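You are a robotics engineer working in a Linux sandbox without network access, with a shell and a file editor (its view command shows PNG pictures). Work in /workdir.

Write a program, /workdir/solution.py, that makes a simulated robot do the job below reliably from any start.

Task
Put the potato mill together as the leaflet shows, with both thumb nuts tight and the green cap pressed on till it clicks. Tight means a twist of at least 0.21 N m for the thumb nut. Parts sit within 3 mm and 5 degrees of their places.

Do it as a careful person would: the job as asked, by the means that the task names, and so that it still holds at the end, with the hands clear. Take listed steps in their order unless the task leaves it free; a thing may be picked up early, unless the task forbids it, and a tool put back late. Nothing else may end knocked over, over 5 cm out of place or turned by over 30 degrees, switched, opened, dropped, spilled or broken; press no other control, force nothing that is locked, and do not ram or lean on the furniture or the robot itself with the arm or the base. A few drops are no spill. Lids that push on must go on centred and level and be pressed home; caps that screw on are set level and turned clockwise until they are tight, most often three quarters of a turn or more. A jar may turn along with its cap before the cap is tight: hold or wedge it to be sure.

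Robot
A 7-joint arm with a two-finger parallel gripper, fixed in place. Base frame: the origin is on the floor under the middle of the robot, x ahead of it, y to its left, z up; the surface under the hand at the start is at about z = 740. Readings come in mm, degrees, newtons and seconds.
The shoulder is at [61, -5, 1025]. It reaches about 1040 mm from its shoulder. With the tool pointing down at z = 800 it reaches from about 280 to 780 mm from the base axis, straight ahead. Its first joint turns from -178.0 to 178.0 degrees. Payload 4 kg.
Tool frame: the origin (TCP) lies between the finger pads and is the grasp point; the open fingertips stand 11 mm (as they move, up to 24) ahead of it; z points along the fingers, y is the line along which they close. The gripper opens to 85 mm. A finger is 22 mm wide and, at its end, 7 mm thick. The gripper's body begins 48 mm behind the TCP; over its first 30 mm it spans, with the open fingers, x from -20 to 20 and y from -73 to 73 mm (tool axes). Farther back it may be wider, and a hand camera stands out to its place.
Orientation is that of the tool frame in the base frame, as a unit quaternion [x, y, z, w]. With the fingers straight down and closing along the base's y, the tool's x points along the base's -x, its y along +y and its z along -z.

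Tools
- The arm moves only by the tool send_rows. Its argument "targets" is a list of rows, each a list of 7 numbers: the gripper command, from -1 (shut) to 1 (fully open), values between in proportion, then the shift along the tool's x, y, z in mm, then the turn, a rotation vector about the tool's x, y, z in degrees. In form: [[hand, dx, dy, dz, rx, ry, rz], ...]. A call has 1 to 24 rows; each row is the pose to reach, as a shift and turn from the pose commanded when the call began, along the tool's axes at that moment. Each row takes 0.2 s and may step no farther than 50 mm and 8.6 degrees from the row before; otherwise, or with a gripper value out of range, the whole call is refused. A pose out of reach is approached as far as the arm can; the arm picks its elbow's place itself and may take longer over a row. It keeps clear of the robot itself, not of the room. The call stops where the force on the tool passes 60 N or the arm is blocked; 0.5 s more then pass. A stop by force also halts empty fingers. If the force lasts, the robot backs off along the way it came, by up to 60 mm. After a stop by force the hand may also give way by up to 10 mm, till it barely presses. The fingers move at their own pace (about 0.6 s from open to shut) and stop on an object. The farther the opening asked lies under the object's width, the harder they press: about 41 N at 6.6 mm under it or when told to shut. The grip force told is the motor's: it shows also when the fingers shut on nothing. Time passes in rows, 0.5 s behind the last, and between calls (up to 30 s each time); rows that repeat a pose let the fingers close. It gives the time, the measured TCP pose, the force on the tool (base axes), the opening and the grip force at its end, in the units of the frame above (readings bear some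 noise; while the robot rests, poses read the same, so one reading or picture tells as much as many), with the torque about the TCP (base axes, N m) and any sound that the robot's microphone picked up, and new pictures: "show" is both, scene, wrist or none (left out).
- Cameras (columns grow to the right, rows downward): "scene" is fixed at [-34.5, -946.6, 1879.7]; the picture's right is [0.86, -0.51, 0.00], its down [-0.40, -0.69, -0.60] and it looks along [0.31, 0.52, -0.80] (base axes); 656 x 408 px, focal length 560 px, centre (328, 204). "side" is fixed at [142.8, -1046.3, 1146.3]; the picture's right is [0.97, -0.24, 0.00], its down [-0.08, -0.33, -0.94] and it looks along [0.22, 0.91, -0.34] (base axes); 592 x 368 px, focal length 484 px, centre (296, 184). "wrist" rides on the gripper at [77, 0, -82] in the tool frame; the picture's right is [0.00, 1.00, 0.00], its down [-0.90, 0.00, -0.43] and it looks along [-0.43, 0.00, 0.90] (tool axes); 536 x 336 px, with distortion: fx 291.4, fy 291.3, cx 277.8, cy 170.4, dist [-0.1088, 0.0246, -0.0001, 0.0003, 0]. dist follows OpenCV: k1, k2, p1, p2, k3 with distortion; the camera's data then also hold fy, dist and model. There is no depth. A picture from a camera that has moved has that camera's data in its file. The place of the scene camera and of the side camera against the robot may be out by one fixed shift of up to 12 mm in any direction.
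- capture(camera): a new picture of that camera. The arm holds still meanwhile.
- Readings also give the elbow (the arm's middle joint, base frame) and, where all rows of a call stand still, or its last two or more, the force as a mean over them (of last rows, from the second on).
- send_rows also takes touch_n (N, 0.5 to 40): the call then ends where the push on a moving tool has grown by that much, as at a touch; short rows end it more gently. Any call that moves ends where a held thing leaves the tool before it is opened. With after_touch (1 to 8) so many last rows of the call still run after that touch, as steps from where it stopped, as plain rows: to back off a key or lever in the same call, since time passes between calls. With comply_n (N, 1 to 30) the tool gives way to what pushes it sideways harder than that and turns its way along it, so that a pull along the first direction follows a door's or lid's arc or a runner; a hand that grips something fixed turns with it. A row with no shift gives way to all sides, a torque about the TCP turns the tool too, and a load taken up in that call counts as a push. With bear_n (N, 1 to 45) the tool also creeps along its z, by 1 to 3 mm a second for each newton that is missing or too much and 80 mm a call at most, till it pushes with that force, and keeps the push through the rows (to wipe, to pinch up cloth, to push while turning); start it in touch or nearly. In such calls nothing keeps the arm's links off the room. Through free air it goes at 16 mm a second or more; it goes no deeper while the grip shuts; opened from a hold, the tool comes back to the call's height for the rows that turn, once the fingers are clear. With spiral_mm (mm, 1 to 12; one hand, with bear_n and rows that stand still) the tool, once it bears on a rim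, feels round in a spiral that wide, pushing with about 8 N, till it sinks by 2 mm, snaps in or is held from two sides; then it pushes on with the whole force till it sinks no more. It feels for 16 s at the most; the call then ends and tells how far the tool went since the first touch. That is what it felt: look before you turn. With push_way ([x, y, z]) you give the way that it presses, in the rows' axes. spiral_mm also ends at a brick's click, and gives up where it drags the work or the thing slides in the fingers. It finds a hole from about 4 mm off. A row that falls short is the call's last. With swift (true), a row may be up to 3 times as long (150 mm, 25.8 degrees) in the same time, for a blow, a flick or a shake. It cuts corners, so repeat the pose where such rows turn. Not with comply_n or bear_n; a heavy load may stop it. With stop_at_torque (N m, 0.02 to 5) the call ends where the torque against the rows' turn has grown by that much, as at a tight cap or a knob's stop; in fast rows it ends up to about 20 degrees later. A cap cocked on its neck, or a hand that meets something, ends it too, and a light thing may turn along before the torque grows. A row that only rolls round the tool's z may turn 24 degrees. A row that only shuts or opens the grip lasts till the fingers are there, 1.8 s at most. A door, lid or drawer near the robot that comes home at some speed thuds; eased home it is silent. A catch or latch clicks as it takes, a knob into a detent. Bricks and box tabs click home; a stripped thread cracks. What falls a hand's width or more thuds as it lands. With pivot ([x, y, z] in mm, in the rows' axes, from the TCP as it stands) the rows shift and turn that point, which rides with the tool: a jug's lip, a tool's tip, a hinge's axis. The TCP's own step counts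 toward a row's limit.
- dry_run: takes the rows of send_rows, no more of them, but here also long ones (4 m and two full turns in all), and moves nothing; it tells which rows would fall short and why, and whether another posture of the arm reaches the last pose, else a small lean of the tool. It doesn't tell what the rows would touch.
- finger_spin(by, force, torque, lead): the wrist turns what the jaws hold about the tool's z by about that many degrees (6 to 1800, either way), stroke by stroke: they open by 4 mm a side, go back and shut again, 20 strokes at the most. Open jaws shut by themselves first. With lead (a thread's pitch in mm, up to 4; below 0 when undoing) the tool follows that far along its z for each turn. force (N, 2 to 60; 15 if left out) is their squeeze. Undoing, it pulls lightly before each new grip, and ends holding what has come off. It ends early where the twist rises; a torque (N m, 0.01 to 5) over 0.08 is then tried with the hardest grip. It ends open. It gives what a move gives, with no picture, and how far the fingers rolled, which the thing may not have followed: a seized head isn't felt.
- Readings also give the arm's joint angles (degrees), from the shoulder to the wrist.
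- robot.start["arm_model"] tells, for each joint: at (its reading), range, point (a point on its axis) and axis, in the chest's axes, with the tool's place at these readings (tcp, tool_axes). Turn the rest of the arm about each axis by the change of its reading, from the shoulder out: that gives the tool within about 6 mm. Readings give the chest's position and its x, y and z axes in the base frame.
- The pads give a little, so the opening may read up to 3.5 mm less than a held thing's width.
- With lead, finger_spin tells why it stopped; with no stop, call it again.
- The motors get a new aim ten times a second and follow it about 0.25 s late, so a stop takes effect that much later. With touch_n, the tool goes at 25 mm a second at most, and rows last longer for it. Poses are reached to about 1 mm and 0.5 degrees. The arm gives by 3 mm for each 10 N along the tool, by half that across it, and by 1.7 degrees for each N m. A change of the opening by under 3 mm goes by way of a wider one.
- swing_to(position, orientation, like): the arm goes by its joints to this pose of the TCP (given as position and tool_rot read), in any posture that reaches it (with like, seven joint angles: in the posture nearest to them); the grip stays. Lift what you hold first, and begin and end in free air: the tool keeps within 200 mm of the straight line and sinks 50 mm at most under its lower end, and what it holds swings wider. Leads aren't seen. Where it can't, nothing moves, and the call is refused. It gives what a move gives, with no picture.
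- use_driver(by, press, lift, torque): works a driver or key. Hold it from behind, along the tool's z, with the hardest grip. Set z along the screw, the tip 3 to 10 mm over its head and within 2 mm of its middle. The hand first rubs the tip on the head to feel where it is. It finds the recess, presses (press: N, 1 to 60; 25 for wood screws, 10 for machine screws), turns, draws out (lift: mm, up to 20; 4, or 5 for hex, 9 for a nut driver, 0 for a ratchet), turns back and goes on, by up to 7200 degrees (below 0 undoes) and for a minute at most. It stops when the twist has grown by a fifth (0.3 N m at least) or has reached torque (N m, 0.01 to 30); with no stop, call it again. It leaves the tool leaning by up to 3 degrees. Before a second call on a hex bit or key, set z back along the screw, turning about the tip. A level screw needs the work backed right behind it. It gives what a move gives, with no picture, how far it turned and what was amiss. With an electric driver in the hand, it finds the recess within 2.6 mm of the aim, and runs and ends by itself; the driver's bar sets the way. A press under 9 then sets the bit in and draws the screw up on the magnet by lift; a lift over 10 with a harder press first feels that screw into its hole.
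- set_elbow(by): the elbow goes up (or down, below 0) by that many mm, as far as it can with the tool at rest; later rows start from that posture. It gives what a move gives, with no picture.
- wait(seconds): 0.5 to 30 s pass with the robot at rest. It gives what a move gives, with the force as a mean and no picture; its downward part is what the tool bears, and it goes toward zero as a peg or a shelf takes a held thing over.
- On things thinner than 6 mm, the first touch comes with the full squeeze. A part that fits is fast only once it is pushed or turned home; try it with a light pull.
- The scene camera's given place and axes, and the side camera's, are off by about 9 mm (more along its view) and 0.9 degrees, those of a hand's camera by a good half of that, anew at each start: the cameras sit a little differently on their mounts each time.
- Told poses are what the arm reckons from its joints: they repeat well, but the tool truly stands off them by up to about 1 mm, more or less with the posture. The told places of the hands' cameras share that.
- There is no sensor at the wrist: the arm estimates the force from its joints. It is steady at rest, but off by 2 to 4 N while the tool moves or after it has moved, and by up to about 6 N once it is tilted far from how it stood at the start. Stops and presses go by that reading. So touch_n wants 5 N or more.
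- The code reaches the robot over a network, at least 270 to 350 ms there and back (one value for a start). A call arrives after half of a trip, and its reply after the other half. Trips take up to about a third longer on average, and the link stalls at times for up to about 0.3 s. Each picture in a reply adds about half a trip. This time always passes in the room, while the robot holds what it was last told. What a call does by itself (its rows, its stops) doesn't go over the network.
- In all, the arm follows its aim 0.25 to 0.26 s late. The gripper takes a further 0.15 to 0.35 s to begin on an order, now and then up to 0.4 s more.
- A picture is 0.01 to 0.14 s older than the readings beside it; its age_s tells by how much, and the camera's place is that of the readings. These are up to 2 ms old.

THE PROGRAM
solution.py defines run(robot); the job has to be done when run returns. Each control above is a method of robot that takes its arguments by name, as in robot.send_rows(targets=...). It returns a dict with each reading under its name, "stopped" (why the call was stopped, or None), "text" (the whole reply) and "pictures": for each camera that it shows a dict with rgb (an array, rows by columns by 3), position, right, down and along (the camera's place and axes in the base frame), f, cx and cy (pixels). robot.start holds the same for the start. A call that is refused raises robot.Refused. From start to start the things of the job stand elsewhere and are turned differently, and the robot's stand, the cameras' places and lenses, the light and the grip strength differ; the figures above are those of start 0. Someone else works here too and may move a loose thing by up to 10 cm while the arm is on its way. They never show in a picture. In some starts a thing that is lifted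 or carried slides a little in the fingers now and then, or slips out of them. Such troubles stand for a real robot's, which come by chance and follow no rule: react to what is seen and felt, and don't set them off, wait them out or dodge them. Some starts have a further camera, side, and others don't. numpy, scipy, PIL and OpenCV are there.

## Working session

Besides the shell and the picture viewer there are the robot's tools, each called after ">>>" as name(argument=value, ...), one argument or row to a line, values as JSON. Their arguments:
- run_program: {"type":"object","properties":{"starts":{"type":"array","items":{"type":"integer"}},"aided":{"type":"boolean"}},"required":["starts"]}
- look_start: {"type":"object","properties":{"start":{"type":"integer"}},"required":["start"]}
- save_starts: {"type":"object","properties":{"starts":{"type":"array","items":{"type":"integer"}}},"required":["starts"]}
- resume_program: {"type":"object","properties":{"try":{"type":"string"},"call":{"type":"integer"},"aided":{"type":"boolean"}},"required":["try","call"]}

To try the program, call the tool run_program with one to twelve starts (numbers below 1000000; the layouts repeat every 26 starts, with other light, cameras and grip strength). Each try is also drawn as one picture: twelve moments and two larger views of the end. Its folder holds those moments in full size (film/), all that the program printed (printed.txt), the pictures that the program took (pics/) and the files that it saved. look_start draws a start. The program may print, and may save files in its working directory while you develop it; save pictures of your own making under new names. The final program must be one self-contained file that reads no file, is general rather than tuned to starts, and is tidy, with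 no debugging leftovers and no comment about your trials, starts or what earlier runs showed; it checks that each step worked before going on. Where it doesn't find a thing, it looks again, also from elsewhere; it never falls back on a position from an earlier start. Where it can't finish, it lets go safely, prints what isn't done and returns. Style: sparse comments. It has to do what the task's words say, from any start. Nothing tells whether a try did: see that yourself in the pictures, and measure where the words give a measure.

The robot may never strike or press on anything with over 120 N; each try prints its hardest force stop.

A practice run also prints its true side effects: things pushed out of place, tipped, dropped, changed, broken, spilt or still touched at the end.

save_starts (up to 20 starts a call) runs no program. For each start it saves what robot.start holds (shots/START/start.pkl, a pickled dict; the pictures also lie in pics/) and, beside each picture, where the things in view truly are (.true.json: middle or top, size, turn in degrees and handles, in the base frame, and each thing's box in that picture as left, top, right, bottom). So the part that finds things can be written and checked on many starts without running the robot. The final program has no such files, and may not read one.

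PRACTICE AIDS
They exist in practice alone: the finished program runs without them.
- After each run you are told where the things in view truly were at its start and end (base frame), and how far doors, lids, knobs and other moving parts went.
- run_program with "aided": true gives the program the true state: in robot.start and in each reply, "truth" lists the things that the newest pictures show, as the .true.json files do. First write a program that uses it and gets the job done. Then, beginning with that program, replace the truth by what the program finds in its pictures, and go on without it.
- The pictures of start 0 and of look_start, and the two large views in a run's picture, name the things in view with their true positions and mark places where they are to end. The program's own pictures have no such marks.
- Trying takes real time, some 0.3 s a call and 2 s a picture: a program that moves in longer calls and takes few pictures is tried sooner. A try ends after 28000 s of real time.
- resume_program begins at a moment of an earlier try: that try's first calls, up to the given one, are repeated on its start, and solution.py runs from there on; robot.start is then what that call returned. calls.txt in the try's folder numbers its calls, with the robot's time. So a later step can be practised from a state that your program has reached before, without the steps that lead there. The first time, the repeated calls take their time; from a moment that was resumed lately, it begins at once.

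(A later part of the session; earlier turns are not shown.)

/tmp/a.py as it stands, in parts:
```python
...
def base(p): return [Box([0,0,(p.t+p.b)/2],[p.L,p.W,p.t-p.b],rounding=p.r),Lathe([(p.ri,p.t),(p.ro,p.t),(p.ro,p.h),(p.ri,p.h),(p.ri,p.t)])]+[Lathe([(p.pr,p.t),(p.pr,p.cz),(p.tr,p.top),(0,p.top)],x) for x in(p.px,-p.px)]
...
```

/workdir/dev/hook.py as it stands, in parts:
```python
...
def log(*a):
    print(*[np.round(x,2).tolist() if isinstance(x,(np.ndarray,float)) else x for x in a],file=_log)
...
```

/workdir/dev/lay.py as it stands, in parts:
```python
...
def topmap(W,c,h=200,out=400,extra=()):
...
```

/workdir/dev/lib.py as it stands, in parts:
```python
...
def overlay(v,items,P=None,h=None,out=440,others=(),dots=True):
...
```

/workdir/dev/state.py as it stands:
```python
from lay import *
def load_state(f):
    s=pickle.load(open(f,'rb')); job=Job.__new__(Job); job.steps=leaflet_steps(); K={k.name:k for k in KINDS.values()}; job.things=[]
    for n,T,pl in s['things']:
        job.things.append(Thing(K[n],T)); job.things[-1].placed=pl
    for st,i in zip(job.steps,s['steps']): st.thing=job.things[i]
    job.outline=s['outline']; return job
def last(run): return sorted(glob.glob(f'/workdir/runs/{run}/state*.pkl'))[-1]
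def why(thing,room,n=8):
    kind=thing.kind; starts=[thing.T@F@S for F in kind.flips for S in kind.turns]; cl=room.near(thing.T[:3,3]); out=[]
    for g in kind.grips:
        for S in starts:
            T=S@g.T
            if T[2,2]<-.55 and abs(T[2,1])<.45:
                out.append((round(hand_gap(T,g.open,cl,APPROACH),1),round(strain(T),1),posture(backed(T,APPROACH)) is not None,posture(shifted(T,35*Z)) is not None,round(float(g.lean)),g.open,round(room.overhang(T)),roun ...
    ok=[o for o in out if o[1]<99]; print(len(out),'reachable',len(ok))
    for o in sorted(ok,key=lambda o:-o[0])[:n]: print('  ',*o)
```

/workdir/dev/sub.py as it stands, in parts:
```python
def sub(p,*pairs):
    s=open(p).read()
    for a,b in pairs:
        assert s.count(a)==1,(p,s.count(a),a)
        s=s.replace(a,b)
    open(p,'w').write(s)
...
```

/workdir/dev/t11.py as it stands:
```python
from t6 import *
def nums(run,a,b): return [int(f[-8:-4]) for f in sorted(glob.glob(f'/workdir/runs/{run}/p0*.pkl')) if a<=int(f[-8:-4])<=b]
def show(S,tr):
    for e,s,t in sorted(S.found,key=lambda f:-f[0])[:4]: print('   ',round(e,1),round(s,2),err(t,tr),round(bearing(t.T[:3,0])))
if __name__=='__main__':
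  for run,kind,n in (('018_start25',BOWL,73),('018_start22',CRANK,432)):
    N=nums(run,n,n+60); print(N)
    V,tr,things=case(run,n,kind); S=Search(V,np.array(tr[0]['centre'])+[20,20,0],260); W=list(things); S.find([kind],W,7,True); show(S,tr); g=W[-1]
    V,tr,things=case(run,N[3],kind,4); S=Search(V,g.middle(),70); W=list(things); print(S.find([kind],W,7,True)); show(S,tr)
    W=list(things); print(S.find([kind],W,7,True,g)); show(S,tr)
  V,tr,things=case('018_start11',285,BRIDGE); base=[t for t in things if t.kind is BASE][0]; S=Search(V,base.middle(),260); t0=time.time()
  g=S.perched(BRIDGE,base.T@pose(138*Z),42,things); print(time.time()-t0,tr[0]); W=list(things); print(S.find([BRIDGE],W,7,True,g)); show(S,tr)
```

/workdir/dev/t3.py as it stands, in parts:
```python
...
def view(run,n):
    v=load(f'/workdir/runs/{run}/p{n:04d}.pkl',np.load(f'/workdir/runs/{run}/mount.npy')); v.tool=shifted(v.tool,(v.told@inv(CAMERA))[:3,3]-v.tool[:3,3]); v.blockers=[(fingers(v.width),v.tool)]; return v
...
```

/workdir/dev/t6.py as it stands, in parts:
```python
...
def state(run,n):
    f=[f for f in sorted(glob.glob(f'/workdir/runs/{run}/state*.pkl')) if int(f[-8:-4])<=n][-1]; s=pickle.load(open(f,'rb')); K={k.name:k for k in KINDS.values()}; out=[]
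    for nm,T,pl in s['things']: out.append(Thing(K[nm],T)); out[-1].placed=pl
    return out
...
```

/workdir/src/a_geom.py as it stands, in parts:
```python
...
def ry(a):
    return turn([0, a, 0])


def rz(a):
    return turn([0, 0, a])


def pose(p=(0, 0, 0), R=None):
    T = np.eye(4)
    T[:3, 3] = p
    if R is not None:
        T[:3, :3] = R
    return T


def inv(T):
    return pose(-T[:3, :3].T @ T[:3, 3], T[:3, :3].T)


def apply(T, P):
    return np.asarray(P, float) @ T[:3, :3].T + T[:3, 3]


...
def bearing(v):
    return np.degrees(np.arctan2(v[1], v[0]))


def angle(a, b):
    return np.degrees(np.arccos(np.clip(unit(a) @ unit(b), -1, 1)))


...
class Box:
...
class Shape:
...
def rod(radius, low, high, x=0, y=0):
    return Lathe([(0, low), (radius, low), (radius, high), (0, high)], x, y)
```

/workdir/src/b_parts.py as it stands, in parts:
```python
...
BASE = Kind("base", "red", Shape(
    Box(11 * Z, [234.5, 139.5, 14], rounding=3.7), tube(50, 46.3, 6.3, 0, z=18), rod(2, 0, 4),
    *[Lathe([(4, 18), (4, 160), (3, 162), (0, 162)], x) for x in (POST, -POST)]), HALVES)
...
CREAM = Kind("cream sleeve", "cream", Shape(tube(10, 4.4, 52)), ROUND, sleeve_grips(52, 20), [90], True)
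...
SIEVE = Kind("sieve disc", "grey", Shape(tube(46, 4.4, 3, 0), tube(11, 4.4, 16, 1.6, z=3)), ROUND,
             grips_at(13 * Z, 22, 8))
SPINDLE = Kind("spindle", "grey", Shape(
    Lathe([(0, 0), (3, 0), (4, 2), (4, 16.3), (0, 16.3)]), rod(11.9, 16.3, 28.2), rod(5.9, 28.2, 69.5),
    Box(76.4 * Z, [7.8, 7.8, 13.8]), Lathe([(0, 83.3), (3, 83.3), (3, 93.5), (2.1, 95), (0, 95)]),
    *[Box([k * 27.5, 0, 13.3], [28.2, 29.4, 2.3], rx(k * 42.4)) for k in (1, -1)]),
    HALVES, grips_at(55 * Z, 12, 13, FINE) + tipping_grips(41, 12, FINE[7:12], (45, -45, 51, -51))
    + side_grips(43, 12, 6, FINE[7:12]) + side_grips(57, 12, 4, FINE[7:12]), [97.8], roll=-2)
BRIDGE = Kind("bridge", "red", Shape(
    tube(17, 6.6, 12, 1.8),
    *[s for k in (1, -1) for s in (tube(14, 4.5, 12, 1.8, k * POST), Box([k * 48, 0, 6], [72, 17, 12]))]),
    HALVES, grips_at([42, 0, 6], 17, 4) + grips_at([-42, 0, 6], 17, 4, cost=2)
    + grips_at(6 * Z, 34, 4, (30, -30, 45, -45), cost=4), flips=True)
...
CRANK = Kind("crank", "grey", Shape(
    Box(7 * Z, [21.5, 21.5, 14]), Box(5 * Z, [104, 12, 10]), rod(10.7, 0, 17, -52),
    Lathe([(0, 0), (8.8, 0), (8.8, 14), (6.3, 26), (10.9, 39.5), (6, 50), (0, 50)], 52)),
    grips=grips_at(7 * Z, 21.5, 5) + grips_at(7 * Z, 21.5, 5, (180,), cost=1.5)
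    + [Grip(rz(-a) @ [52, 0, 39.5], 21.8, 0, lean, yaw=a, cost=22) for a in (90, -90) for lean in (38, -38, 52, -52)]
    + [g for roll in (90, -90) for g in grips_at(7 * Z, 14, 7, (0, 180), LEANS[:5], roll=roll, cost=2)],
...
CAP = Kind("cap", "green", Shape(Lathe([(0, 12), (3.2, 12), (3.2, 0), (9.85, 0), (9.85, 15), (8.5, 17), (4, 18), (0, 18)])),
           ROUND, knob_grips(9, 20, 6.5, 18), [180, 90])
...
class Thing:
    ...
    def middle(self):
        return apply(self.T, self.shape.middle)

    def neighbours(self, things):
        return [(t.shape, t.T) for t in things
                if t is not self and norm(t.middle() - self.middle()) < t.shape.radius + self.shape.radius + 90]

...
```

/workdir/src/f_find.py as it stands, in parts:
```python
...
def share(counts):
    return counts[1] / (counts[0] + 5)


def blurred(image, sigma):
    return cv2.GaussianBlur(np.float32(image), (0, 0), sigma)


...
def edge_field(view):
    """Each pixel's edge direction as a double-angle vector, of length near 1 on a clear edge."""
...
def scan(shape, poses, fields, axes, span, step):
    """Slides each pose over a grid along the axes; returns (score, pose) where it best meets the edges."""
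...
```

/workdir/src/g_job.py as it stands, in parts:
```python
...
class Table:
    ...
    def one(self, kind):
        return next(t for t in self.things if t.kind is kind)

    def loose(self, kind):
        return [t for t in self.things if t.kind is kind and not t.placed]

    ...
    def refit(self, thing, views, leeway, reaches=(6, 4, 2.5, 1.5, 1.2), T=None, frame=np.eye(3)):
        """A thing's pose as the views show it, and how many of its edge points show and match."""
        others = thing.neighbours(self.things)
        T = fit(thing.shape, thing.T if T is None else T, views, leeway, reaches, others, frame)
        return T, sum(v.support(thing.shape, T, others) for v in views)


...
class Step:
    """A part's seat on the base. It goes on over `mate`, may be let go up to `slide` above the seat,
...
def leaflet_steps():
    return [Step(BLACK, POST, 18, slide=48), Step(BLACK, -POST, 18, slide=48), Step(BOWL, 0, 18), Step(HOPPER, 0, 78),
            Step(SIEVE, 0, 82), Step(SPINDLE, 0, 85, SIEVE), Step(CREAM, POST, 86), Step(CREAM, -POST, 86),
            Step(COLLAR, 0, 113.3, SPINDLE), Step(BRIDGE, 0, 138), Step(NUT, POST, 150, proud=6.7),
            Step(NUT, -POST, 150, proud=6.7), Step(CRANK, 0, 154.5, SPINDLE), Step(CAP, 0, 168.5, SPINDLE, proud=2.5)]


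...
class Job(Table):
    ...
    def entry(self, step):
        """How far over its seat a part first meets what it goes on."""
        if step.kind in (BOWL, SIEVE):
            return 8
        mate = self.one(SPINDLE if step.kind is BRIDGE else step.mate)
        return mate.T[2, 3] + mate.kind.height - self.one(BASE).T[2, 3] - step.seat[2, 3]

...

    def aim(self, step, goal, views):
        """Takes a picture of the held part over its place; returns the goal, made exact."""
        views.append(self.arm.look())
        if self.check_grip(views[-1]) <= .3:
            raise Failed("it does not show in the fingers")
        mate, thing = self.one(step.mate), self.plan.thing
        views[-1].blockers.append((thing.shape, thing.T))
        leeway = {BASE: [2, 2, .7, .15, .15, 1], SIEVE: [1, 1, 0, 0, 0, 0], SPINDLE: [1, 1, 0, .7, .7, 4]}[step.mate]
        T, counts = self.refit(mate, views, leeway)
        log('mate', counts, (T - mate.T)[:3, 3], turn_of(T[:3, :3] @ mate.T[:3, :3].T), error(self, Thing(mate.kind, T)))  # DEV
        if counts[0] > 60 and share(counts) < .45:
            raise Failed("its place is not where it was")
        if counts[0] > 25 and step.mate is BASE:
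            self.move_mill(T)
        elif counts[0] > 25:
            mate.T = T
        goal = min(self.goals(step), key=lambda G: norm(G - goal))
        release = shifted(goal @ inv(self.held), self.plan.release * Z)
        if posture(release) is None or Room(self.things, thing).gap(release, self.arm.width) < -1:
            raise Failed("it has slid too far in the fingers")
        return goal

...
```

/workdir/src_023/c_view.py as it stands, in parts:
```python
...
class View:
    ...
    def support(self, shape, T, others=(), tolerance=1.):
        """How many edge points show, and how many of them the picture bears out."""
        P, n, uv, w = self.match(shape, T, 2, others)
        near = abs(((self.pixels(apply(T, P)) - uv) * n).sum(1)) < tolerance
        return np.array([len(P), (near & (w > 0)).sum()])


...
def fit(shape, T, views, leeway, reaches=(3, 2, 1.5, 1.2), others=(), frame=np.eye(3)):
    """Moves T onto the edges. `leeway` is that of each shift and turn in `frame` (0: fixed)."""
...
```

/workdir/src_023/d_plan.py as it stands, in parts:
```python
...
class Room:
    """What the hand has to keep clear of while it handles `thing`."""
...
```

```bash
cd /workdir; grep -v '^  #' runs/024_start30/log.txt | sed -n '/===== cream/,$p' | cut -c1-230; grep 'left the tool' runs/024_start30/log.txt runs/024_start35/log.txt | cut -c1-330
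```

```text
===== cream sleeve 177 388
plan [('cream sleeve', 0, 4)] 0
pick cream sleeve lean 0.0 cost 4.18 support 0.78 moved 0.67 TRUE-est [-1.2, 0.1, 0.0] c [612, -12, 766] yaw -132.0/-105 tilt 0/0.0
width 18.7 20
TROUBLE it slipped out of the fingers
base now [0.0, 0.0, 0.0] TRUE-est [-0.7, 1.4, -0.1] c [416, 333, 821] yaw -39.0/141 tilt 0/0.2
seated? [-0.91, -0.89, -0.19] 0.0
perched? -29.23 -0.0 TRUE-est [158.4, 15.8, -101.7] c [522, 407, 766] yaw 20.0/-43 tilt 0/33.5
base now [-0.48, 0.26, 0.0] TRUE-est [-0.3, 1.1, -0.1] c [416, 333, 821] yaw -39.0/141 tilt 0/0.2
found cream sleeve [22.1, 0.82] TRUE-est [0.5, -0.5, -0.7] c [558, 110, 749] yaw -62.0/116 tilt 90/90.0
base now [-0.4, 0.52, 0.0] TRUE-est [0.2, 0.6, -0.1] c [416, 333, 821] yaw -39.0/141 tilt 0/0.2
found cream sleeve [21.12, 0.75] TRUE-est [-0.0, 0.0, 1.6] c [558, 110, 749] yaw -62.0/117 tilt 90/89.5
plan [('cream sleeve', -12, 7)] 0
pick cream sleeve lean -12.0 cost 6.81 support 0.88 moved 1.22 TRUE-est [-0.8, 1.8, 0.0] c [522, 407, 766] yaw 20.0/180 tilt 0/0.0
width 18.7 20
in hand 0.91 0.91 shift [-0.06, 0.69, -0.04] turn [-0.23, -0.04, 0.05] TRUE-est [-0.6, 0.8, 0.4] c [358, 373, 951] yaw 147.0/-54 tilt 0/0.3
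mate [152, 133] [1.41, -0.9, -0.07] [0.03, -0.06, 0.05] TRUE-est [-1.2, 1.5, -0.0] c [416, 333, 821] yaw -39.0/141 tilt 0/0.1
in hand 0.88 0.88 shift [-0.01, 0.03, -0.05] turn [-0.09, -0.05, 0.02] TRUE-est [-0.6, 0.4, 0.4] c [343, 391, 940] yaw 148.0/-53 tilt 0/0.2
mate [298, 270] [0.08, -0.11, 0.12] [0.08, -0.01, -0.02] TRUE-est [-1.3, 1.7, -0.2] c [416, 333, 821] yaw -39.0/141 tilt 0/0.1
down left -0.2 rise 76.0 [-0.35, 0.37] [-4.6, 1.5, 0.4]
placed 0.87 [-0.69, 0.95, 0.0] TRUE-est [-0.0, -0.0, -0.3] c [343, 391, 852] yaw 148.0/-54 tilt 0/0.1
===== cream sleeve 242 539
plan [('cream sleeve', 66, 4), ('cream sleeve', 45, 17)] 0
pick cream sleeve lean 66 cost 3.82 support 0.87 moved 1.83 TRUE-est [-0.5, 1.8, 1.6] c [558, 110, 749] yaw -62.0/-151 tilt 90/89.5
width 18.5 20
in hand 0.84 0.84 shift [-0.27, 0.34, -0.54] turn [-0.01, 0.04, -0.02] TRUE-est [0.1, 1.7, 0.9] c [163, 488, 786] yaw -91.0/16 tilt 91/90.0
plan [('cream sleeve', 45, 17)] 0
pick cream sleeve lean 45 cost 17.01 support 0.83 moved 2.88 TRUE-est [-2.6, 1.7, -0.7] c [164, 488, 749] yaw -92.0/133 tilt 90/90.0
width 18.5 20
TROUBLE it slipped out of the fingers
base now [-0.06, -0.13, 0.0] TRUE-est [-1.2, 1.9, -0.2] c [416, 333, 821] yaw -39.0/141 tilt 0/0.1
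found cream sleeve [15.58, 0.82] TRUE-est [-0.0, 1.8, -0.7] c [68, 350, 749] yaw 168.0/170 tilt 90/90.0
base now [0.0, 0.0, 0.0] TRUE-est [-1.2, 1.9, -0.2] c [416, 333, 821] yaw -39.0/141 tilt 0/0.1
found cream sleeve [26.6, 0.88] TRUE-est [-0.2, 1.3, -0.7] c [68, 350, 749] yaw 168.0/168 tilt 90/90.0
plan [('cream sleeve', 78, 6), ('cream sleeve', 45, 17)] 0
pick cream sleeve lean 78 cost 5.55 support 0.95 moved 1.39 TRUE-est [-1.3, 0.4, -0.7] c [68, 350, 749] yaw 168.0/-147 tilt 90/90.0
width 18.5 20
in hand 0.91 0.91 shift [-0.11, 0.39, -0.07] turn [-0.03, -0.01, -0.17] TRUE-est [-1.0, 1.7, -0.5] c [160, 490, 785] yaw 88.0/-34 tilt 89/90.4
plan [('cream sleeve', 45, 17)] 0
pick cream sleeve lean 45 cost 17.0 support 0.85 moved 3.08 TRUE-est [-3.8, 2.0, -0.7] c [163, 488, 749] yaw 88.0/133 tilt 90/90.0
width 18.5 20
TROUBLE it slipped out of the fingers
base now [-1.05, 0.63, 0.0] TRUE-est [-0.2, 1.2, -0.2] c [416, 333, 821] yaw -39.0/141 tilt 0/0.1
seated? [0.21, 0.2, -0.03] 0.01
perched? -24.17 0.04 TRUE-est [-1.6, 147.8, -106.3] c [498, 427, 749] yaw -115.0/-50 tilt 90/25.0
found cream sleeve [16.82, 0.74] TRUE-est [-0.6, 1.1, -0.7] c [498, 427, 749] yaw -115.0/64 tilt 90/90.0
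base now [0.0, 0.0, 0.0] TRUE-est [-0.2, 1.2, -0.2] c [416, 333, 821] yaw -39.0/141 tilt 0/0.1
found cream sleeve [24.52, 0.81] TRUE-est [-0.4, 2.0, -0.7] c [498, 427, 749] yaw -115.0/66 tilt 90/90.0
base now [0.0, 0.0, 0.0] TRUE-est [-0.2, 1.2, -0.2] c [416, 333, 821] yaw -39.0/141 tilt 0/0.1
found cream sleeve [24.75, 0.82] TRUE-est [-0.4, 2.2, -0.7] c [498, 427, 749] yaw -115.0/66 tilt 90/90.0
FAILED no grip was found for it 336 767
real 1413.1 cpu 320.77 sim 798.6
runs/024_start30/log.txt:  #96 send_rows {'n': 8, 'to': [-1.0, -32.7, -69.2, -152.6, 0.0, 0.0, 0.0]} t 215.9 p [196.8, 525.5, 974.8] F [-1, 0, -1] w 0.0 q [65, 25, 3, 94, -32, 50, -39] stopped in row 7: the held thing left the tool; the commanded pose is now the measured one 
runs/024_start30/log.txt:  #188 swing_to {} t 416.8 p [386.1, 357.4, 1003.3] F [-2, 0, -4] w 0.0 q [48, 26, 1, 81, 0, 74, 75] the held thing left the tool; the commanded pose is now the measured one heard: thud, thud | stopped: the held thing left the tool; the commanded pose is now the measured one
runs/024_start30/log.txt:  #268 send_rows {'n': 8, 'to': [-1.0, -120.0, -0.3, -120.3, 0.0, 0.0, 0.0]} t 591.5 p [203.7, 487.2, 911.5] F [0, 0, -3] w 0.0 q [48, 52, -9, 69, -30, 87, -49] stopped in row 6: the held thing left the tool; the commanded pose is now the measured one heard: thud
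runs/024_start30/log.txt:  #311 send_rows {'n': 2, 'to': [-1.0, -14.9, -0.3, 15.0, 0.0, 0.3, 0.1]} t 685.1 p [515.4, 241.4, 987.7] F [-1, -1, -3] w 0.0 q [4, 45, -3, 67, -36, 93, 125] stopped in row 2: the held thing left the tool; the commanded pose is now the measured one heard: thud
runs/024_start35/log.txt:  #115 send_rows {'n': 1, 'to': [-1.0, 0.0, 0.0, 0.0, 0.0, 0.0, 0.0]} t 253.1 p [-111.9, 530.9, 833.0] F [0, -1, 1] w 0.0 q [94, 38, -9, 104, -25, 22, -30] stopped in row 1: the held thing left the tool; the commanded pose is now the measured one 
runs/024_start35/log.txt:  #138 send_rows {'n': 8, 'to': [-1.0, -0.4, -69.6, -155.0, 0.0, 0.0, 0.0]} t 313.3 p [-112.9, 532.4, 835.9] F [0, 1, 3] w 0.0 q [94, 38, -9, 103, -25, 22, -30] stopped in row 1: the held thing left the tool; the commanded pose is now the measured one 
runs/024_start35/log.txt:  #162 send_rows {'n': 1, 'to': [-1.0, 0.0, 0.0, 0.0, 0.0, 0.0, 0.0]} t 375.1 p [-113.6, 526.9, 833.4] F [2, -1, 0] w 0.0 q [94, 37, -9, 105, -26, 20, -31] stopped in row 1: the held thing left the tool; the commanded pose is now the measured one 
runs/024_start35/log.txt:  #229 send_rows {'n': 9, 'to': [-1.0, -38.7, -31.1, -169.8, 0.0, 0.0, 0.0]} t 512.2 p [518.1, 484.7, 965.6] F [1, -1, 4] w 0.0 q [46, 57, -1, 30, 1, 93, 39] stopped in row 7: the held thing left the tool; the commanded pose is now the measured one 
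```

```bash
cd /workdir; sed -n '/===== hopper/,/===== sieve/p' runs/024_start35/log.txt | grep -A7 '^pick' | cut -c1-250; sed -n '/===== hopper/,/===== sieve/p' runs/024_start40/log.txt | grep -A5 '^pick' | cut -c1-250;  for s in 29 32; do grep -B5 -A1 'grip missed' runs/024_start$s/log.txt | cut -c1-220; done; grep -h -A4 '^pick hopper' runs/024_*/log.txt | grep '^width' | tr '\n' ' '
```

```text
pick hopper lean 0.0 cost 3.29 support 0.77 moved 1.15 TRUE-est [-1.1, -0.4, 0.0] c [-164, 578, 766] yaw 2.0/-178 tilt 0/0.0
  #111 send_rows {'n': 4, 'to': [-0.5, -0.5, 1.3, 32.0, 0.0, 0.1, 0.1]} t 246.5 p [-103.5, 521.6, 823.3] F [0, -1, 2] w 19.9 q [92, 38, -10, 106, -26, 19, -28]  
  #112 send_rows {'touch_n': 9, 'n': 8, 'to': [-0.5, 0.7, -0.8, 27.8, -0.0, -0.1, -0.2]} t 248.9 p [-112.2, 531.0, 798.6] F [1, -1, 1] w 19.9 q [93, 42, -11, 104, -26, 17, -28]  
  #113 send_rows {'n': 1, 'to': [-1.0, 0.0, 0.0, 0.0, 0.0, 0.0, 0.0]} t 250.3 p [-112.7, 530.8, 798.9] F [-1, -1, 3] w 4.8 q [93, 42, -11, 104, -26, 17, -28]  
width 4.8 3
  #114 send_rows {'n': 5, 'to': [-1.0, 0.1, -14.2, -32.0, 0.0, 0.0, 0.0]} t 252.1 p [-112.0, 531.1, 833.5] F [0, -1, 1] w 0.0 q [94, 38, -8, 103, -25, 22, -30]  
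TROUBLE it slipped out of the fingers
  #115 send_rows {'n': 1, 'to': [-1.0, 0.0, 0.0, 0.0, 0.0, 0.0, 0.0]} t 253.1 p [-111.9, 530.9, 833.0] F [0, -1, 1] w 0.0 q [94, 38, -9, 104, -25, 22, -30] stopped in row 1: the held thing left the tool; the commanded pose is now the measured one 
--
pick hopper lean 0.0 cost 3.25 support 0.76 moved 1.48 TRUE-est [-1.2, -0.3, 0.0] c [-165, 579, 766] yaw 2.0/-177 tilt 0/0.0
  #134 send_rows {'n': 3, 'to': [-0.5, -0.2, 0.9, 31.3, 0.2, -0.4, -0.2]} t 306.2 p [-104.7, 523.3, 823.6] F [1, 0, 0] w 19.9 q [92, 38, -10, 106, -26, 20, -29]  
  #135 send_rows {'touch_n': 9, 'n': 8, 'to': [-0.5, 0.0, 0.3, 27.7, 0.0, -0.0, -0.2]} t 308.7 p [-112.6, 530.2, 798.3] F [0, -1, 2] w 19.9 q [92, 42, -11, 104, -26, 17, -28]  
  #136 send_rows {'n': 1, 'to': [-1.0, 0.0, 0.0, 0.0, 0.0, 0.0, 0.0]} t 310.3 p [-113.1, 530.3, 799.2] F [-1, 0, 3] w 4.8 q [92, 42, -11, 104, -26, 17, -28]  
width 4.8 3
  #137 send_rows {'n': 5, 'to': [-1.0, -0.1, -14.2, -32.0, 0.0, 0.0, 0.0]} t 312.1 p [-112.1, 530.6, 834.1] F [1, -1, 2] w 1.1 q [94, 38, -9, 103, -25, 22, -30]  
  #138 send_rows {'n': 8, 'to': [-1.0, -0.4, -69.6, -155.0, 0.0, 0.0, 0.0]} t 313.3 p [-112.9, 532.4, 835.9] F [0, 1, 3] w 0.0 q [94, 38, -9, 103, -25, 22, -30] stopped in row 1: the held thing left the tool; the commanded pose is now the measured on
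TROUBLE it slipped out of the fingers
--
pick hopper lean 0.0 cost 3.48 support 0.78 moved 1.12 TRUE-est [-1.2, -0.4, 0.0] c [-165, 576, 766] yaw 1.0/-178 tilt 0/0.0
  #158 send_rows {'n': 3, 'to': [-0.5, -0.0, 1.6, 31.3, 0.2, -0.1, -0.0]} t 368.3 p [-104.9, 519.0, 823.9] F [0, 0, 2] w 19.9 q [93, 38, -10, 106, -26, 19, -30]  
  #159 send_rows {'touch_n': 9, 'n': 9, 'to': [-0.5, -0.2, -0.0, 28.1, 0.2, -0.1, -0.0]} t 370.9 p [-113.0, 526.0, 798.4] F [1, -1, 3] w 19.9 q [93, 42, -11, 106, -26, 15, -29]  
  #160 send_rows {'n': 1, 'to': [-1.0, 0.0, 0.0, 0.0, 0.0, 0.0, 0.0]} t 372.3 p [-113.4, 526.2, 799.6] F [0, 0, 3] w 4.8 q [93, 41, -11, 106, -26, 15, -29]  
width 4.8 3
  #161 send_rows {'n': 5, 'to': [-1.0, 0.1, -14.4, -31.9, 0.0, 0.0, 0.0]} t 374.1 p [-113.6, 526.9, 833.3] F [0, -1, 1] w 0.0 q [94, 37, -9, 105, -26, 20, -31]  
TROUBLE it slipped out of the fingers
  #162 send_rows {'n': 1, 'to': [-1.0, 0.0, 0.0, 0.0, 0.0, 0.0, 0.0]} t 375.1 p [-113.6, 526.9, 833.4] F [2, -1, 0] w 0.0 q [94, 37, -9, 105, -26, 20, -31] stopped in row 1: the held thing left the tool; the commanded pose is now the measured one 
--
pick hopper lean 0.0 cost 3.49 support 0.77 moved 1.15 TRUE-est [-1.2, -0.9, 0.0] c [-166, 576, 766] yaw 1.0/-178 tilt 0/0.0
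  #181 send_rows {'n': 3, 'to': [-0.5, -0.3, 1.6, 31.5, 0.3, 0.1, -0.3]} t 428.6 p [-106.0, 519.0, 823.8] F [0, -1, 2] w 19.9 q [92, 38, -11, 107, -25, 18, -30]  
  #182 send_rows {'touch_n': 9, 'n': 9, 'to': [-0.5, 1.0, -0.1, 28.1, -0.1, -0.1, 0.4]} t 431.2 p [-113.1, 528.2, 798.4] F [0, 0, 2] w 19.9 q [93, 42, -11, 105, -26, 16, -30]  
  #183 send_rows {'n': 1, 'to': [-1.0, 0.0, 0.0, 0.0, 0.0, 0.0, 0.0]} t 432.7 p [-113.5, 528.4, 798.9] F [0, 1, 4] w 4.8 q [93, 42, -11, 105, -26, 16, -30]  
width 4.8 3
  #184 send_rows {'n': 5, 'to': [-1.0, -0.1, -14.3, -32.0, 0.0, 0.0, 0.0]} t 434.5 p [-113.1, 528.0, 833.3] F [0, -1, -2] w 4.8 q [94, 37, -9, 104, -25, 21, -32]  
  #185 send_rows {'n': 8, 'to': [-1.0, -0.5, -69.2, -155.9, 0.0, 0.0, 0.0]} t 437.1 p [-112.9, 527.7, 1003.8] F [1, 0, -2] w 4.8 q [94, 23, -9, 91, -14, 47, -48]  
  #186 swing_to {} t 440.0 p [159.6, 547.4, 1003.4] F [0, -1, -1] w 4.8 q [67, 27, -2, 84, -24, 59, -18]  
pick hopper lean 12.0 cost 9.64 support 0.72 moved 0.86 TRUE-est [-3.1, 2.2, 0.0] c [-260, 620, 766] yaw 136.0/-45 tilt 0/0.0
  #91 send_rows {'n': 3, 'to': [-0.5, 1.1, 1.3, 31.5, -0.0, 0.0, -0.1]} t 200.4 p [-182.0, 589.5, 824.2] F [-2, 0, 2] w 19.8 q [95, 46, -17, 90, -5, 22, -28]  
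  #92 send_rows {'touch_n': 9, 'n': 8, 'to': [-0.5, 0.6, 0.5, 27.5, -0.1, 0.1, -0.0]} t 202.8 p [-190.1, 598.4, 799.8] F [-1, 0, 0] w 19.8 q [96, 50, -17, 89, -5, 20, -28]  
  #93 send_rows {'n': 1, 'to': [-1.0, 0.0, 0.0, 0.0, 0.0, 0.0, 0.0]} t 204.2 p [-190.1, 598.3, 799.7] F [-1, 0, 0] w 0.0 q [96, 50, -17, 89, -5, 20, -28]  
width 0.0 3
  #94 send_rows {'n': 1, 'to': [-0.5, 0.0, 0.0, 0.0, 0.0, 0.0, 0.0]} t 205.6 p [-190.1, 598.3, 799.7] F [-1, -1, 0] w 19.8 q [96, 50, -17, 89, -5, 20, -28]  
--
pick hopper lean -12.0 cost 5.45 support 0.73 moved 0.88 TRUE-est [-2.3, 2.1, 0.0] c [-271, 708, 766] yaw 139.0/140 tilt 0/0.0
  #112 send_rows {'n': 3, 'to': [-0.5, -0.4, 0.4, 31.1, -0.1, -0.1, -0.1]} t 244.5 p [-234.4, 633.4, 824.2] F [-1, 1, 0] w 19.8 q [98, 53, -21, 77, 9, 29, -94]  
  #113 send_rows {'touch_n': 9, 'n': 8, 'to': [-0.5, 0.5, 0.3, 27.5, -0.1, -0.1, -0.1]} t 246.9 p [-242.4, 641.4, 799.4] F [-1, 0, 2] w 19.8 q [99, 56, -21, 75, 10, 28, -93]  
  #114 send_rows {'n': 1, 'to': [-1.0, 0.0, 0.0, 0.0, 0.0, 0.0, 0.0]} t 248.5 p [-242.5, 641.6, 800.6] F [-1, 0, 5] w 3.8 q [99, 56, -21, 74, 9, 28, -93]  
width 3.8 3
  #115 send_rows {'n': 5, 'to': [-1.0, -6.7, -14.0, -31.4, 0.0, 0.0, 0.0]} t 250.2 p [-242.8, 641.6, 834.6] F [0, 0, -3] w 3.8 q [99, 53, -22, 73, 8, 32, -93]  
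  #246 send_rows {'n': 1, 'to': [-1.0, 0.0, 0.0, 0.0, 0.0, 0.0, 0.0]} t 487.8 p [480.4, 452.4, 767.5] F [1, 1, 0] w 0.0 q [46, 58, -2, 66, 2, 57, 57]  
width 0.0 29
  #247 send_rows {'n': 1, 'to': [0.0, 0.0, 0.0, 0.0, 0.0, 0.0, 0.0]} t 489.4 p [480.4, 452.4, 767.4] F [1, 1, -1] w 43.6 q [46, 58, -2, 66, 2, 57, 57]  
  #248 send_rows {'n': 4, 'to': [0.0, 0.0, -0.0, -20.0, 0.0, 0.0, 0.0]} t 491.1 p [480.4, 452.9, 787.8] F [2, 1, -2] w 43.6 q [47, 56, -1, 65, 1, 59, 58]  
  #249 send_rows {'n': 4, 'to': [0.0, 0.0, 0.0, -40.0, 0.0, 0.0, 0.0]} t 492.8 p [480.5, 452.8, 828.0] F [2, 0, -4] w 43.6 q [46, 53, -1, 63, 1, 64, 57]  
TROUBLE the grip missed it
  #250 send_rows {'n': 1, 'to': [-1.0, 0.0, 0.0, 0.0, 0.0, 0.0, 0.0]} t 494.4 p [480.4, 452.6, 827.0] F [2, 1, -2] w 0.0 q [46, 53, -1, 63, 1, 64, 57]  
  #249 send_rows {'n': 1, 'to': [-1.0, 0.0, 0.0, 0.0, 0.0, 0.0, 0.0]} t 492.3 p [418.1, 273.7, 768.0] F [2, 0, 1] w 0.0 q [36, 42, -1, 105, 2, 33, 51]  
width 0.0 29
  #250 send_rows {'n': 1, 'to': [0.0, 0.0, 0.0, 0.0, 0.0, 0.0, 0.0]} t 493.7 p [418.1, 273.7, 768.0] F [1, 0, 2] w 43.5 q [36, 42, -1, 105, 2, 33, 51]  
  #251 send_rows {'n': 4, 'to': [0.0, 0.0, 0.0, -20.0, 0.0, 0.0, 0.0]} t 495.3 p [418.1, 273.9, 787.9] F [0, 1, -2] w 43.5 q [36, 39, -2, 105, 2, 36, 51]  
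  #252 send_rows {'n': 4, 'to': [0.0, 0.0, 0.0, -40.0, 0.0, 0.0, 0.0]} t 497.0 p [418.4, 274.0, 828.6] F [2, 0, -1] w 43.5 q [36, 35, -2, 103, 2, 42, 51]  
TROUBLE the grip missed it
  #253 send_rows {'n': 1, 'to': [-1.0, 0.0, 0.0, 0.0, 0.0, 0.0, 0.0]} t 498.4 p [418.0, 273.5, 828.2] F [1, 1, 0] w 0.0 q [36, 35, -2, 103, 2, 42, 51]  
width 3.8 3 width 4.0 3 width 5.3 3 width 4.4 3 width 3.9 3 width 5.2 3 width 4.8 3 width 4.8 3 width 4.8 3 width 4.8 3 width 4.0 3 width 4.0 3 width 0.0 3 width 3.8 3 width 4.0 3 width 3.9 3 width 5.2 3 
```

```bash
cd /workdir; export OMP_NUM_THREADS=1 OPENBLAS_NUM_THREADS=1; cd dev; cat > /tmp/t.py <<'E'
import sys; sys.path.insert(0,'/workdir/dev')
from t11 import *
from state import *
run='024_start38'; things=state(run,530); sp=[t for t in things if t.kind is SPINDLE][0]; base=[t for t in things if t.kind is BASE][0]
print((inv(base.T)@sp.T).round(3))
ims=[]
for n in (530,532,577):
    v=view(run,n); ims.append(overlay(v,[(SPINDLE.shape,sp.T)],apply(sp.T,80*Z),55,420,others=sp.neighbours(things)))
job=load_state(last('024_start30')); th=job.loose(CREAM)[0]
v=view('024_start30',nums('024_start30',330,340)[-1])
im2=[topmap(job.things,th.middle(),200,420),overlay(v,[],th.middle(),140,420),overlay(view(run,564),[],[543,-143,915],50,420)]
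cv2.imwrite('/tmp/a.png',np.vstack([np.hstack(ims),np.hstack(im2)]))
why(th,Room(job.things,th))
E
python /tmp/t.py
```

```text
[[-1.000e+00  2.400e-02 -1.000e-03 -7.930e-01]
 [-2.400e-02 -1.000e+00 -4.000e-03  1.667e+00]
 [-1.000e-03 -4.000e-03  1.000e+00  8.500e+01]
 [ 0.000e+00  0.000e+00  0.000e+00  1.000e+00]]
360 reachable 272
   -0.4 0.3 True True 78 34 0 -24
   -0.4 2.6 True True -78 34 0 156
   -0.4 0.3 True True 78 27 0 -24
   -0.4 2.6 True True -78 27 0 156
   -0.5 3.1 True True 114 27 0 156
   -0.5 0.4 True True 66 27 0 -24
   -0.5 3.1 True True -66 27 0 156
   -0.5 0.4 True True -114 27 0 -24
```

View /tmp/a.png

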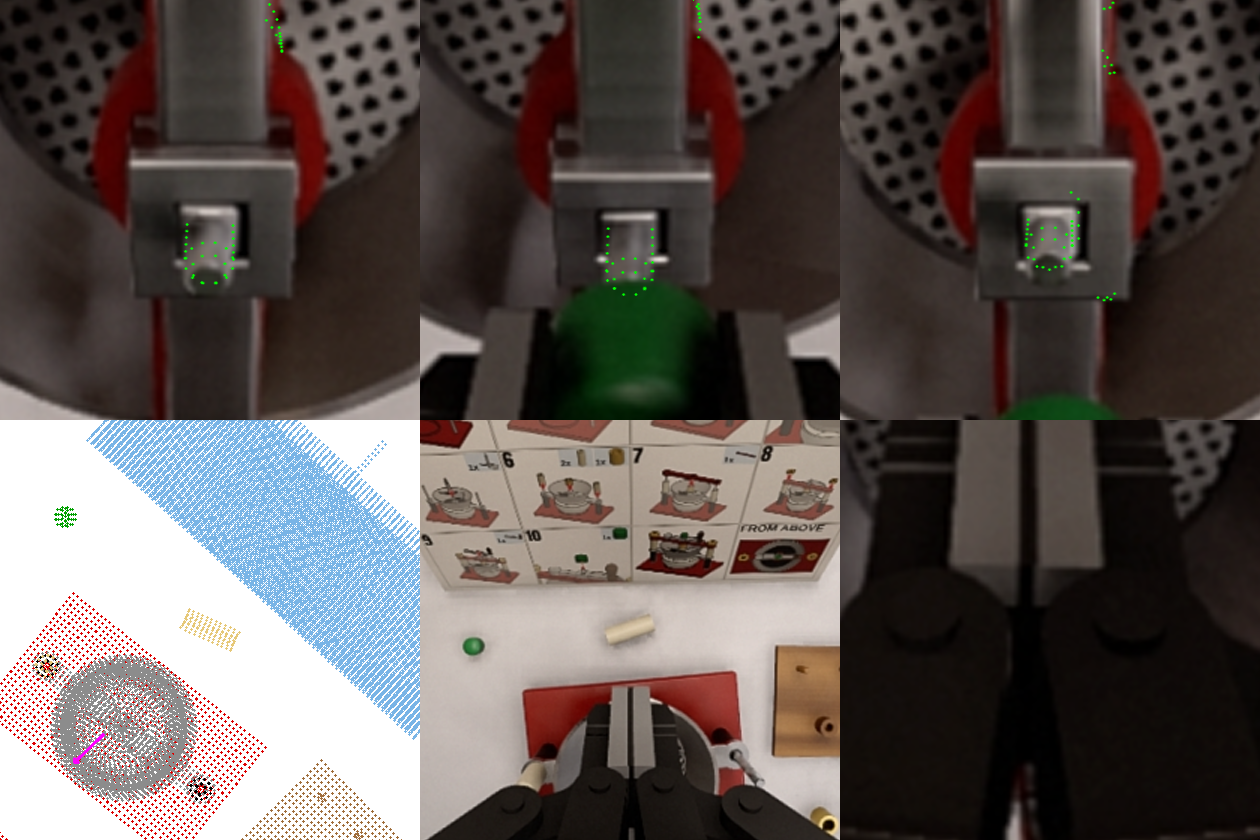

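```bash
cd /workdir; export OMP_NUM_THREADS=1 OPENBLAS_NUM_THREADS=1; cd dev; cat > t15.py <<'E'
from t11 import *
import os
ims=[]
for d in sorted(glob.glob('/workdir/runs/024_*')+glob.glob('/workdir/runs/023_*')):
    run=os.path.basename(d); L=open(d+'/log.txt').read()
    if '===== cap' not in L: continue
    sec=L.split('===== cap')[1]; N=[int(x) for x in re.findall(r'#(\d+) capture wrist\nin hand',sec)][:2]
    things=state(run,N[0]); cr=[t for t in things if t.kind is CRANK][0]; sp=[t for t in things if t.kind is SPINDLE][0]; things=[t for t in things if t.kind is not CAP]
    V=[view(run,n) for n in N]; T0=cr.T.copy()
    for v in V:
        c=[t for t in v.truth if t['name']=='end cap'][0]; v.blockers.append((CAP.shape,pose(np.array(c['centre'])-9*Z)))
    for k in (1,2):
        others=cr.neighbours(things); cr.T=fit(cr.shape,cr.T,V[:k],[1,1,.5,2,2,3],(6,4,2.5,1.5,1.2),others); s=share(sum(v.support(cr.shape,cr.T,others) for v in V[:k]))
    hub=apply(cr.T,14*Z); old=apply(sp.T,95*Z); end=re.findall(r"d cap', \[(.*?)\]",sec); end=np.array(eval(end[0])) if end else np.zeros(3)
    m=re.findall(r'in hand .*TRUE-est \[(.*?)\]',sec); bias=np.mean([eval(x) for x in m[:2]],0)
    print(run,round(s,2),'moved',(cr.T-T0)[:3,3].round(1),'tilt',round(angle(cr.T[:3,2],Z),1),'end-hub',(end-hub-bias)[:2].round(1),'end-old',(end-old-bias)[:2].round(1))
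    P=sp.T.copy(); P[:3,:3]=rz(bearing(sp.T[:3,0])); P[:2,3]=hub[:2]
    ims.append(overlay(V[0],[(Shape(SPINDLE.shape.solids[4]),P),(CRANK.shape,cr.T)],hub,40,300))
ims+=[0*ims[0]]*(-len(ims)%6)
cv2.imwrite('/tmp/a.png',np.vstack([np.hstack(ims[i:i+6]) for i in range(0,len(ims),6)]))
E
python t15.py
```

```text
023_start27 0.66 moved [ 0.9 -0.4 -0.4] tilt 2.6 end-hub [ 1.  -1.5] end-old [ 1.4 -0.7]
023_start31 0.69 moved [-1.2  0.9 -0.9] tilt 0.4 end-hub [-0.1 -1. ] end-old [-0.9  0.1]
023_start34 0.72 moved [ 0.9  0.6 -0.2] tilt 4.6 end-hub [ 0.  -0.7] end-old [1.7 0.2]
023_start37 0.61 moved [ 1.   0.9 -0.2] tilt 0.8 end-hub [-0.5  0.5] end-old [0.8 1.6]
023_start39 0.69 moved [-0.7  1.  -0.1] tilt 3.3 end-hub [-0.5 -1.7] end-old [-1.3 -0.5]
023_start41 0.82 moved [0.2 0.3 0. ] tilt 4.3 end-hub [-0.8 -0.1] end-old [-0.3 -0.4]
024_start28 0.77 moved [ 0.3  0.1 -0.4] tilt 4.8 end-hub [-0.2 -0.2] end-old [-0.2 -0.8]
024_start29 0.8 moved [ 0.2  0.3 -0.1] tilt 2.6 end-hub [-1.1 -0.9] end-old [-0.9  0.1]
024_start32 0.72 moved [ 0.3 -0.2  0.1] tilt 4.0 end-hub [-0.2  0.1] end-old [0.8 0.5]
024_start33 0.72 moved [-0.8  1.5 -0.6] tilt 4.0 end-hub [-0.3 -0.6] end-old [-2.   2.6]
024_start35 0.71 moved [ 0.8  1.7 -0.4] tilt 4.5 end-hub [-0.3 -0.9] end-old [1.5 0.8]
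024_start36 0.69 moved [1.  0.  0.1] tilt 0.6 end-hub [ 0.2 -0.1] end-old [1.3 0.2]
024_start38 0.69 moved [ 0.2  0.2 -1.3] tilt 1.2 end-hub [-517.1  142.2] end-old [-517.4  142. ]
024_start40 0.72 moved [ 0.2 -0.6 -0.3] tilt 4.4 end-hub [-0.9  0. ] end-old [ 0.6 -1. ]
024_start43 0.75 moved [ 1.8  1.3 -0.5] tilt 4.2 end-hub [-0.9  0.2] end-old [2.  1.7]
024_start45 0.72 moved [-0.8  0.2  0.5] tilt 1.5 end-hub [-1.5  0. ] end-old [-1.4 -0.7]
024_start46 0.72 moved [ 0.4  1.4 -0.1] tilt 4.1 end-hub [ 1.  -0.9] end-old [2.5 0.9]
```

View /tmp/a.png

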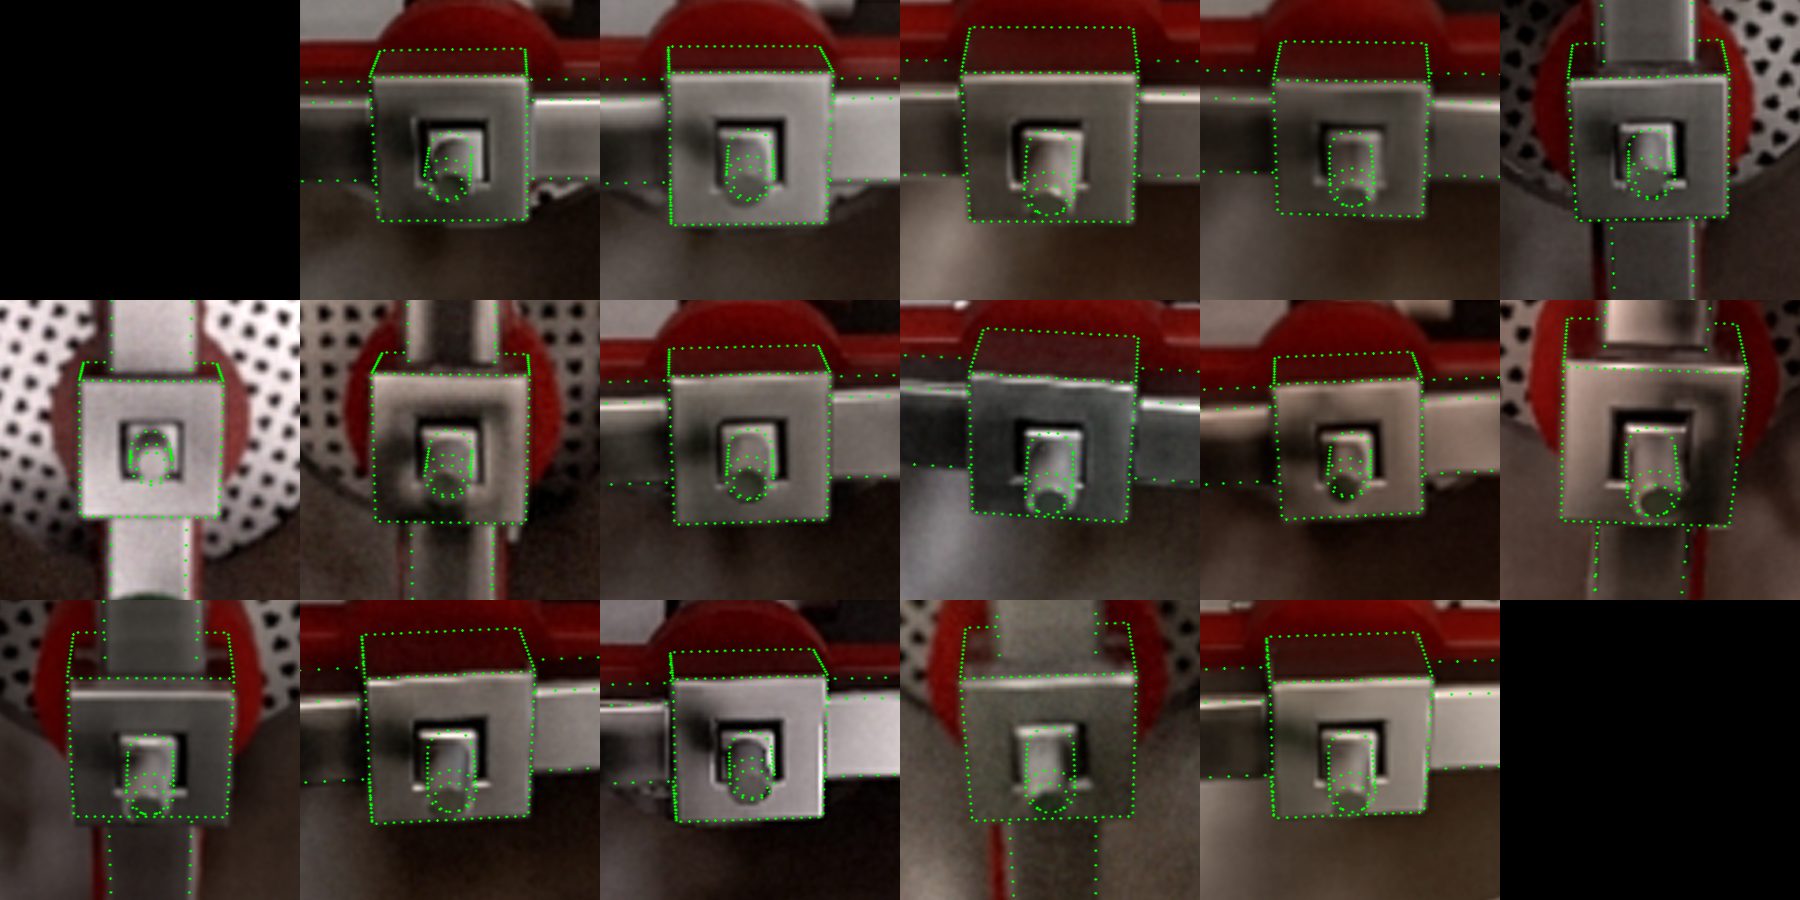

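```bash
cd /workdir; export OMP_NUM_THREADS=1 OPENBLAS_NUM_THREADS=1; cat > /tmp/e.py <<'E'
import sys; sys.path.insert(0,'/workdir/dev')
from sub import *
sub('/workdir/src/b_parts.py',("    Box(7 * Z, [21.5, 21.5, 14]), Box(5 * Z, [104, 12, 10]), rod(10.7, 0, 17, -52),","    Box(7 * Z, [21.5, 21.5, 14]), Box(14.1 * Z, [10.2, 10.2, .1]), Box(5 * Z, [104, 12, 10]), rod(10.7, 0, 17, -52),"))
sub('/workdir/src/g_job.py',
("Step(CAP, 0, 168.5, SPINDLE, proud=2.5)","Step(CAP, 0, 168.5, CRANK, proud=2.5)"),
("mate = self.one(SPINDLE if step.kind is BRIDGE else step.mate)","mate = self.one(SPINDLE if step.kind in (BRIDGE, CAP) else step.mate)"),
('''        leeway = {BASE: [2, 2, .7, .15, .15, 1], SIEVE: [1, 1, 0, 0, 0, 0], SPINDLE: [1, 1, 0, .7, .7, 4]}[step.mate]
        T, counts = self.refit(mate, views, leeway)
''','''        T, counts = self.locate(mate, views)
'''),
('''    def aim(self, step, goal, views):''','''    def locate(self, mate, views):
        """Like `refit`, for a part of the mill that something is about to go on."""
        leeway = {BASE: [2, 2, .7, .15, .15, 1], SIEVE: [1, 1, 0, 0, 0, 0], SPINDLE: [1, 1, 0, .7, .7, 4],
                  CRANK: [1, 1, .1, 2, 2, 3]}[mate.kind]
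        fits = [self.refit(mate, views, leeway)]
        if mate.kind is CRANK:
            level = pose(mate.T[:3, 3], rz(bearing(mate.T[:3, 0])))
            poses = [level @ pose(R=rz(yaw) @ ry(sag)) for yaw in range(-6, 7, 2) for sag in (0, 2, 4)]
            ranked = scan(mate.shape, poses, [(v, blurred(edge_field(v), 1.5)) for v in views], np.array([X, Y]), 4, .5)
            fits += [self.refit(mate, views, leeway, (2.5, 1.5, 1.2), T) for _, T in ranked[:3]]
        return max(fits, key=lambda f: share(f[1]))

    def aim(self, step, goal, views):'''))
sub('/workdir/dev/t15.py',("others=cr.neighbours(things); cr.T=fit(cr.shape,cr.T,V[:k],[1,1,.5,2,2,3],(6,4,2.5,1.5,1.2),others); s=share(sum(v.support(cr.shape,cr.T,others) for v in V[:k]))","job=Job.__new__(Job); job.things=things; cr.T,c=job.locate(cr,V[:k]); s=share(c)"))
E
python /tmp/e.py; cd dev; python t15.py & python t13.py crank | tail -1; wait
```

```text
023_start27 0.67 moved [ 1.4 -0.8  0. ] tilt 4.2 end-hub [ 1.1 -0.9] end-old [ 1.4 -0.7]
023_start31 0.7 moved [-0.6  1.  -0.1] tilt 1.3 end-hub [-0.3 -1.1] end-old [-0.9  0.1]
023_start34 0.72 moved [ 0.8  0.6 -0. ] tilt 4.7 end-hub [ 0.1 -0.7] end-old [1.7 0.2]
023_start37 0.68 moved [1.  0.6 0.1] tilt 1.2 end-hub [-0.3  0.6] end-old [0.8 1.6]
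023_start39 0.68 moved [-0.6  1.  -0. ] tilt 3.4 end-hub [-0.5 -1.7] end-old [-1.3 -0.5]
023_start41 0.82 moved [ 0.2  0.2 -0. ] tilt 4.2 end-hub [-0.8 -0.1] end-old [-0.3 -0.4]
024_start28 0.8 moved [ 0.4  0.3 -0.1] tilt 5.1 end-hub [-0.3 -0.3] end-old [-0.2 -0.8]
024_start29 0.81 moved [ 0.2  0.3 -0. ] tilt 2.7 end-hub [-1.1 -0.9] end-old [-0.9  0.1]
024_start32 0.72 moved [ 0.2 -0.2  0. ] tilt 4.1 end-hub [-0.2  0.2] end-old [0.8 0.5]
024_start33 0.73 moved [-0.6  1.6 -0.1] tilt 4.2 end-hub [-0.4 -0.6] end-old [-2.   2.6]
024_start35 0.72 moved [ 0.6  1.8 -0. ] tilt 4.6 end-hub [-0.2 -1. ] end-old [1.5 0.8]
024_start36 0.81 moved [ 0.2 -0.1 -0. ] tilt 4.5 end-hub [-0.2 -0.1] end-old [1.3 0.2]
024_start38 0.8 moved [0.1 0.2 0. ] tilt 4.2 end-hub [-516.3  142.2] end-old [-517.4  142. ]
024_start40 0.74 moved [ 0.  -0.5 -0. ] tilt 4.4 end-hub [-0.7 -0. ] end-old [ 0.6 -1. ]
024_start43 0.75 moved [ 1.6  1.4 -0.1] tilt 4.3 end-hub [-0.7  0.1] end-old [2.  1.7]
024_start45 0.73 moved [-1.2  0.2  0.1] tilt 1.2 end-hub [-1.3  0. ] end-old [-1.4 -0.7]
024_start46 0.74 moved [0.3 1.4 0. ] tilt 4.3 end-hub [ 1.1 -0.9] end-old [2.5 0.9]
0.7205431141145328 [0.61 0.63 0.64 0.64 0.64 0.65 0.65 0.65 0.66 0.68 0.68 0.69]
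```

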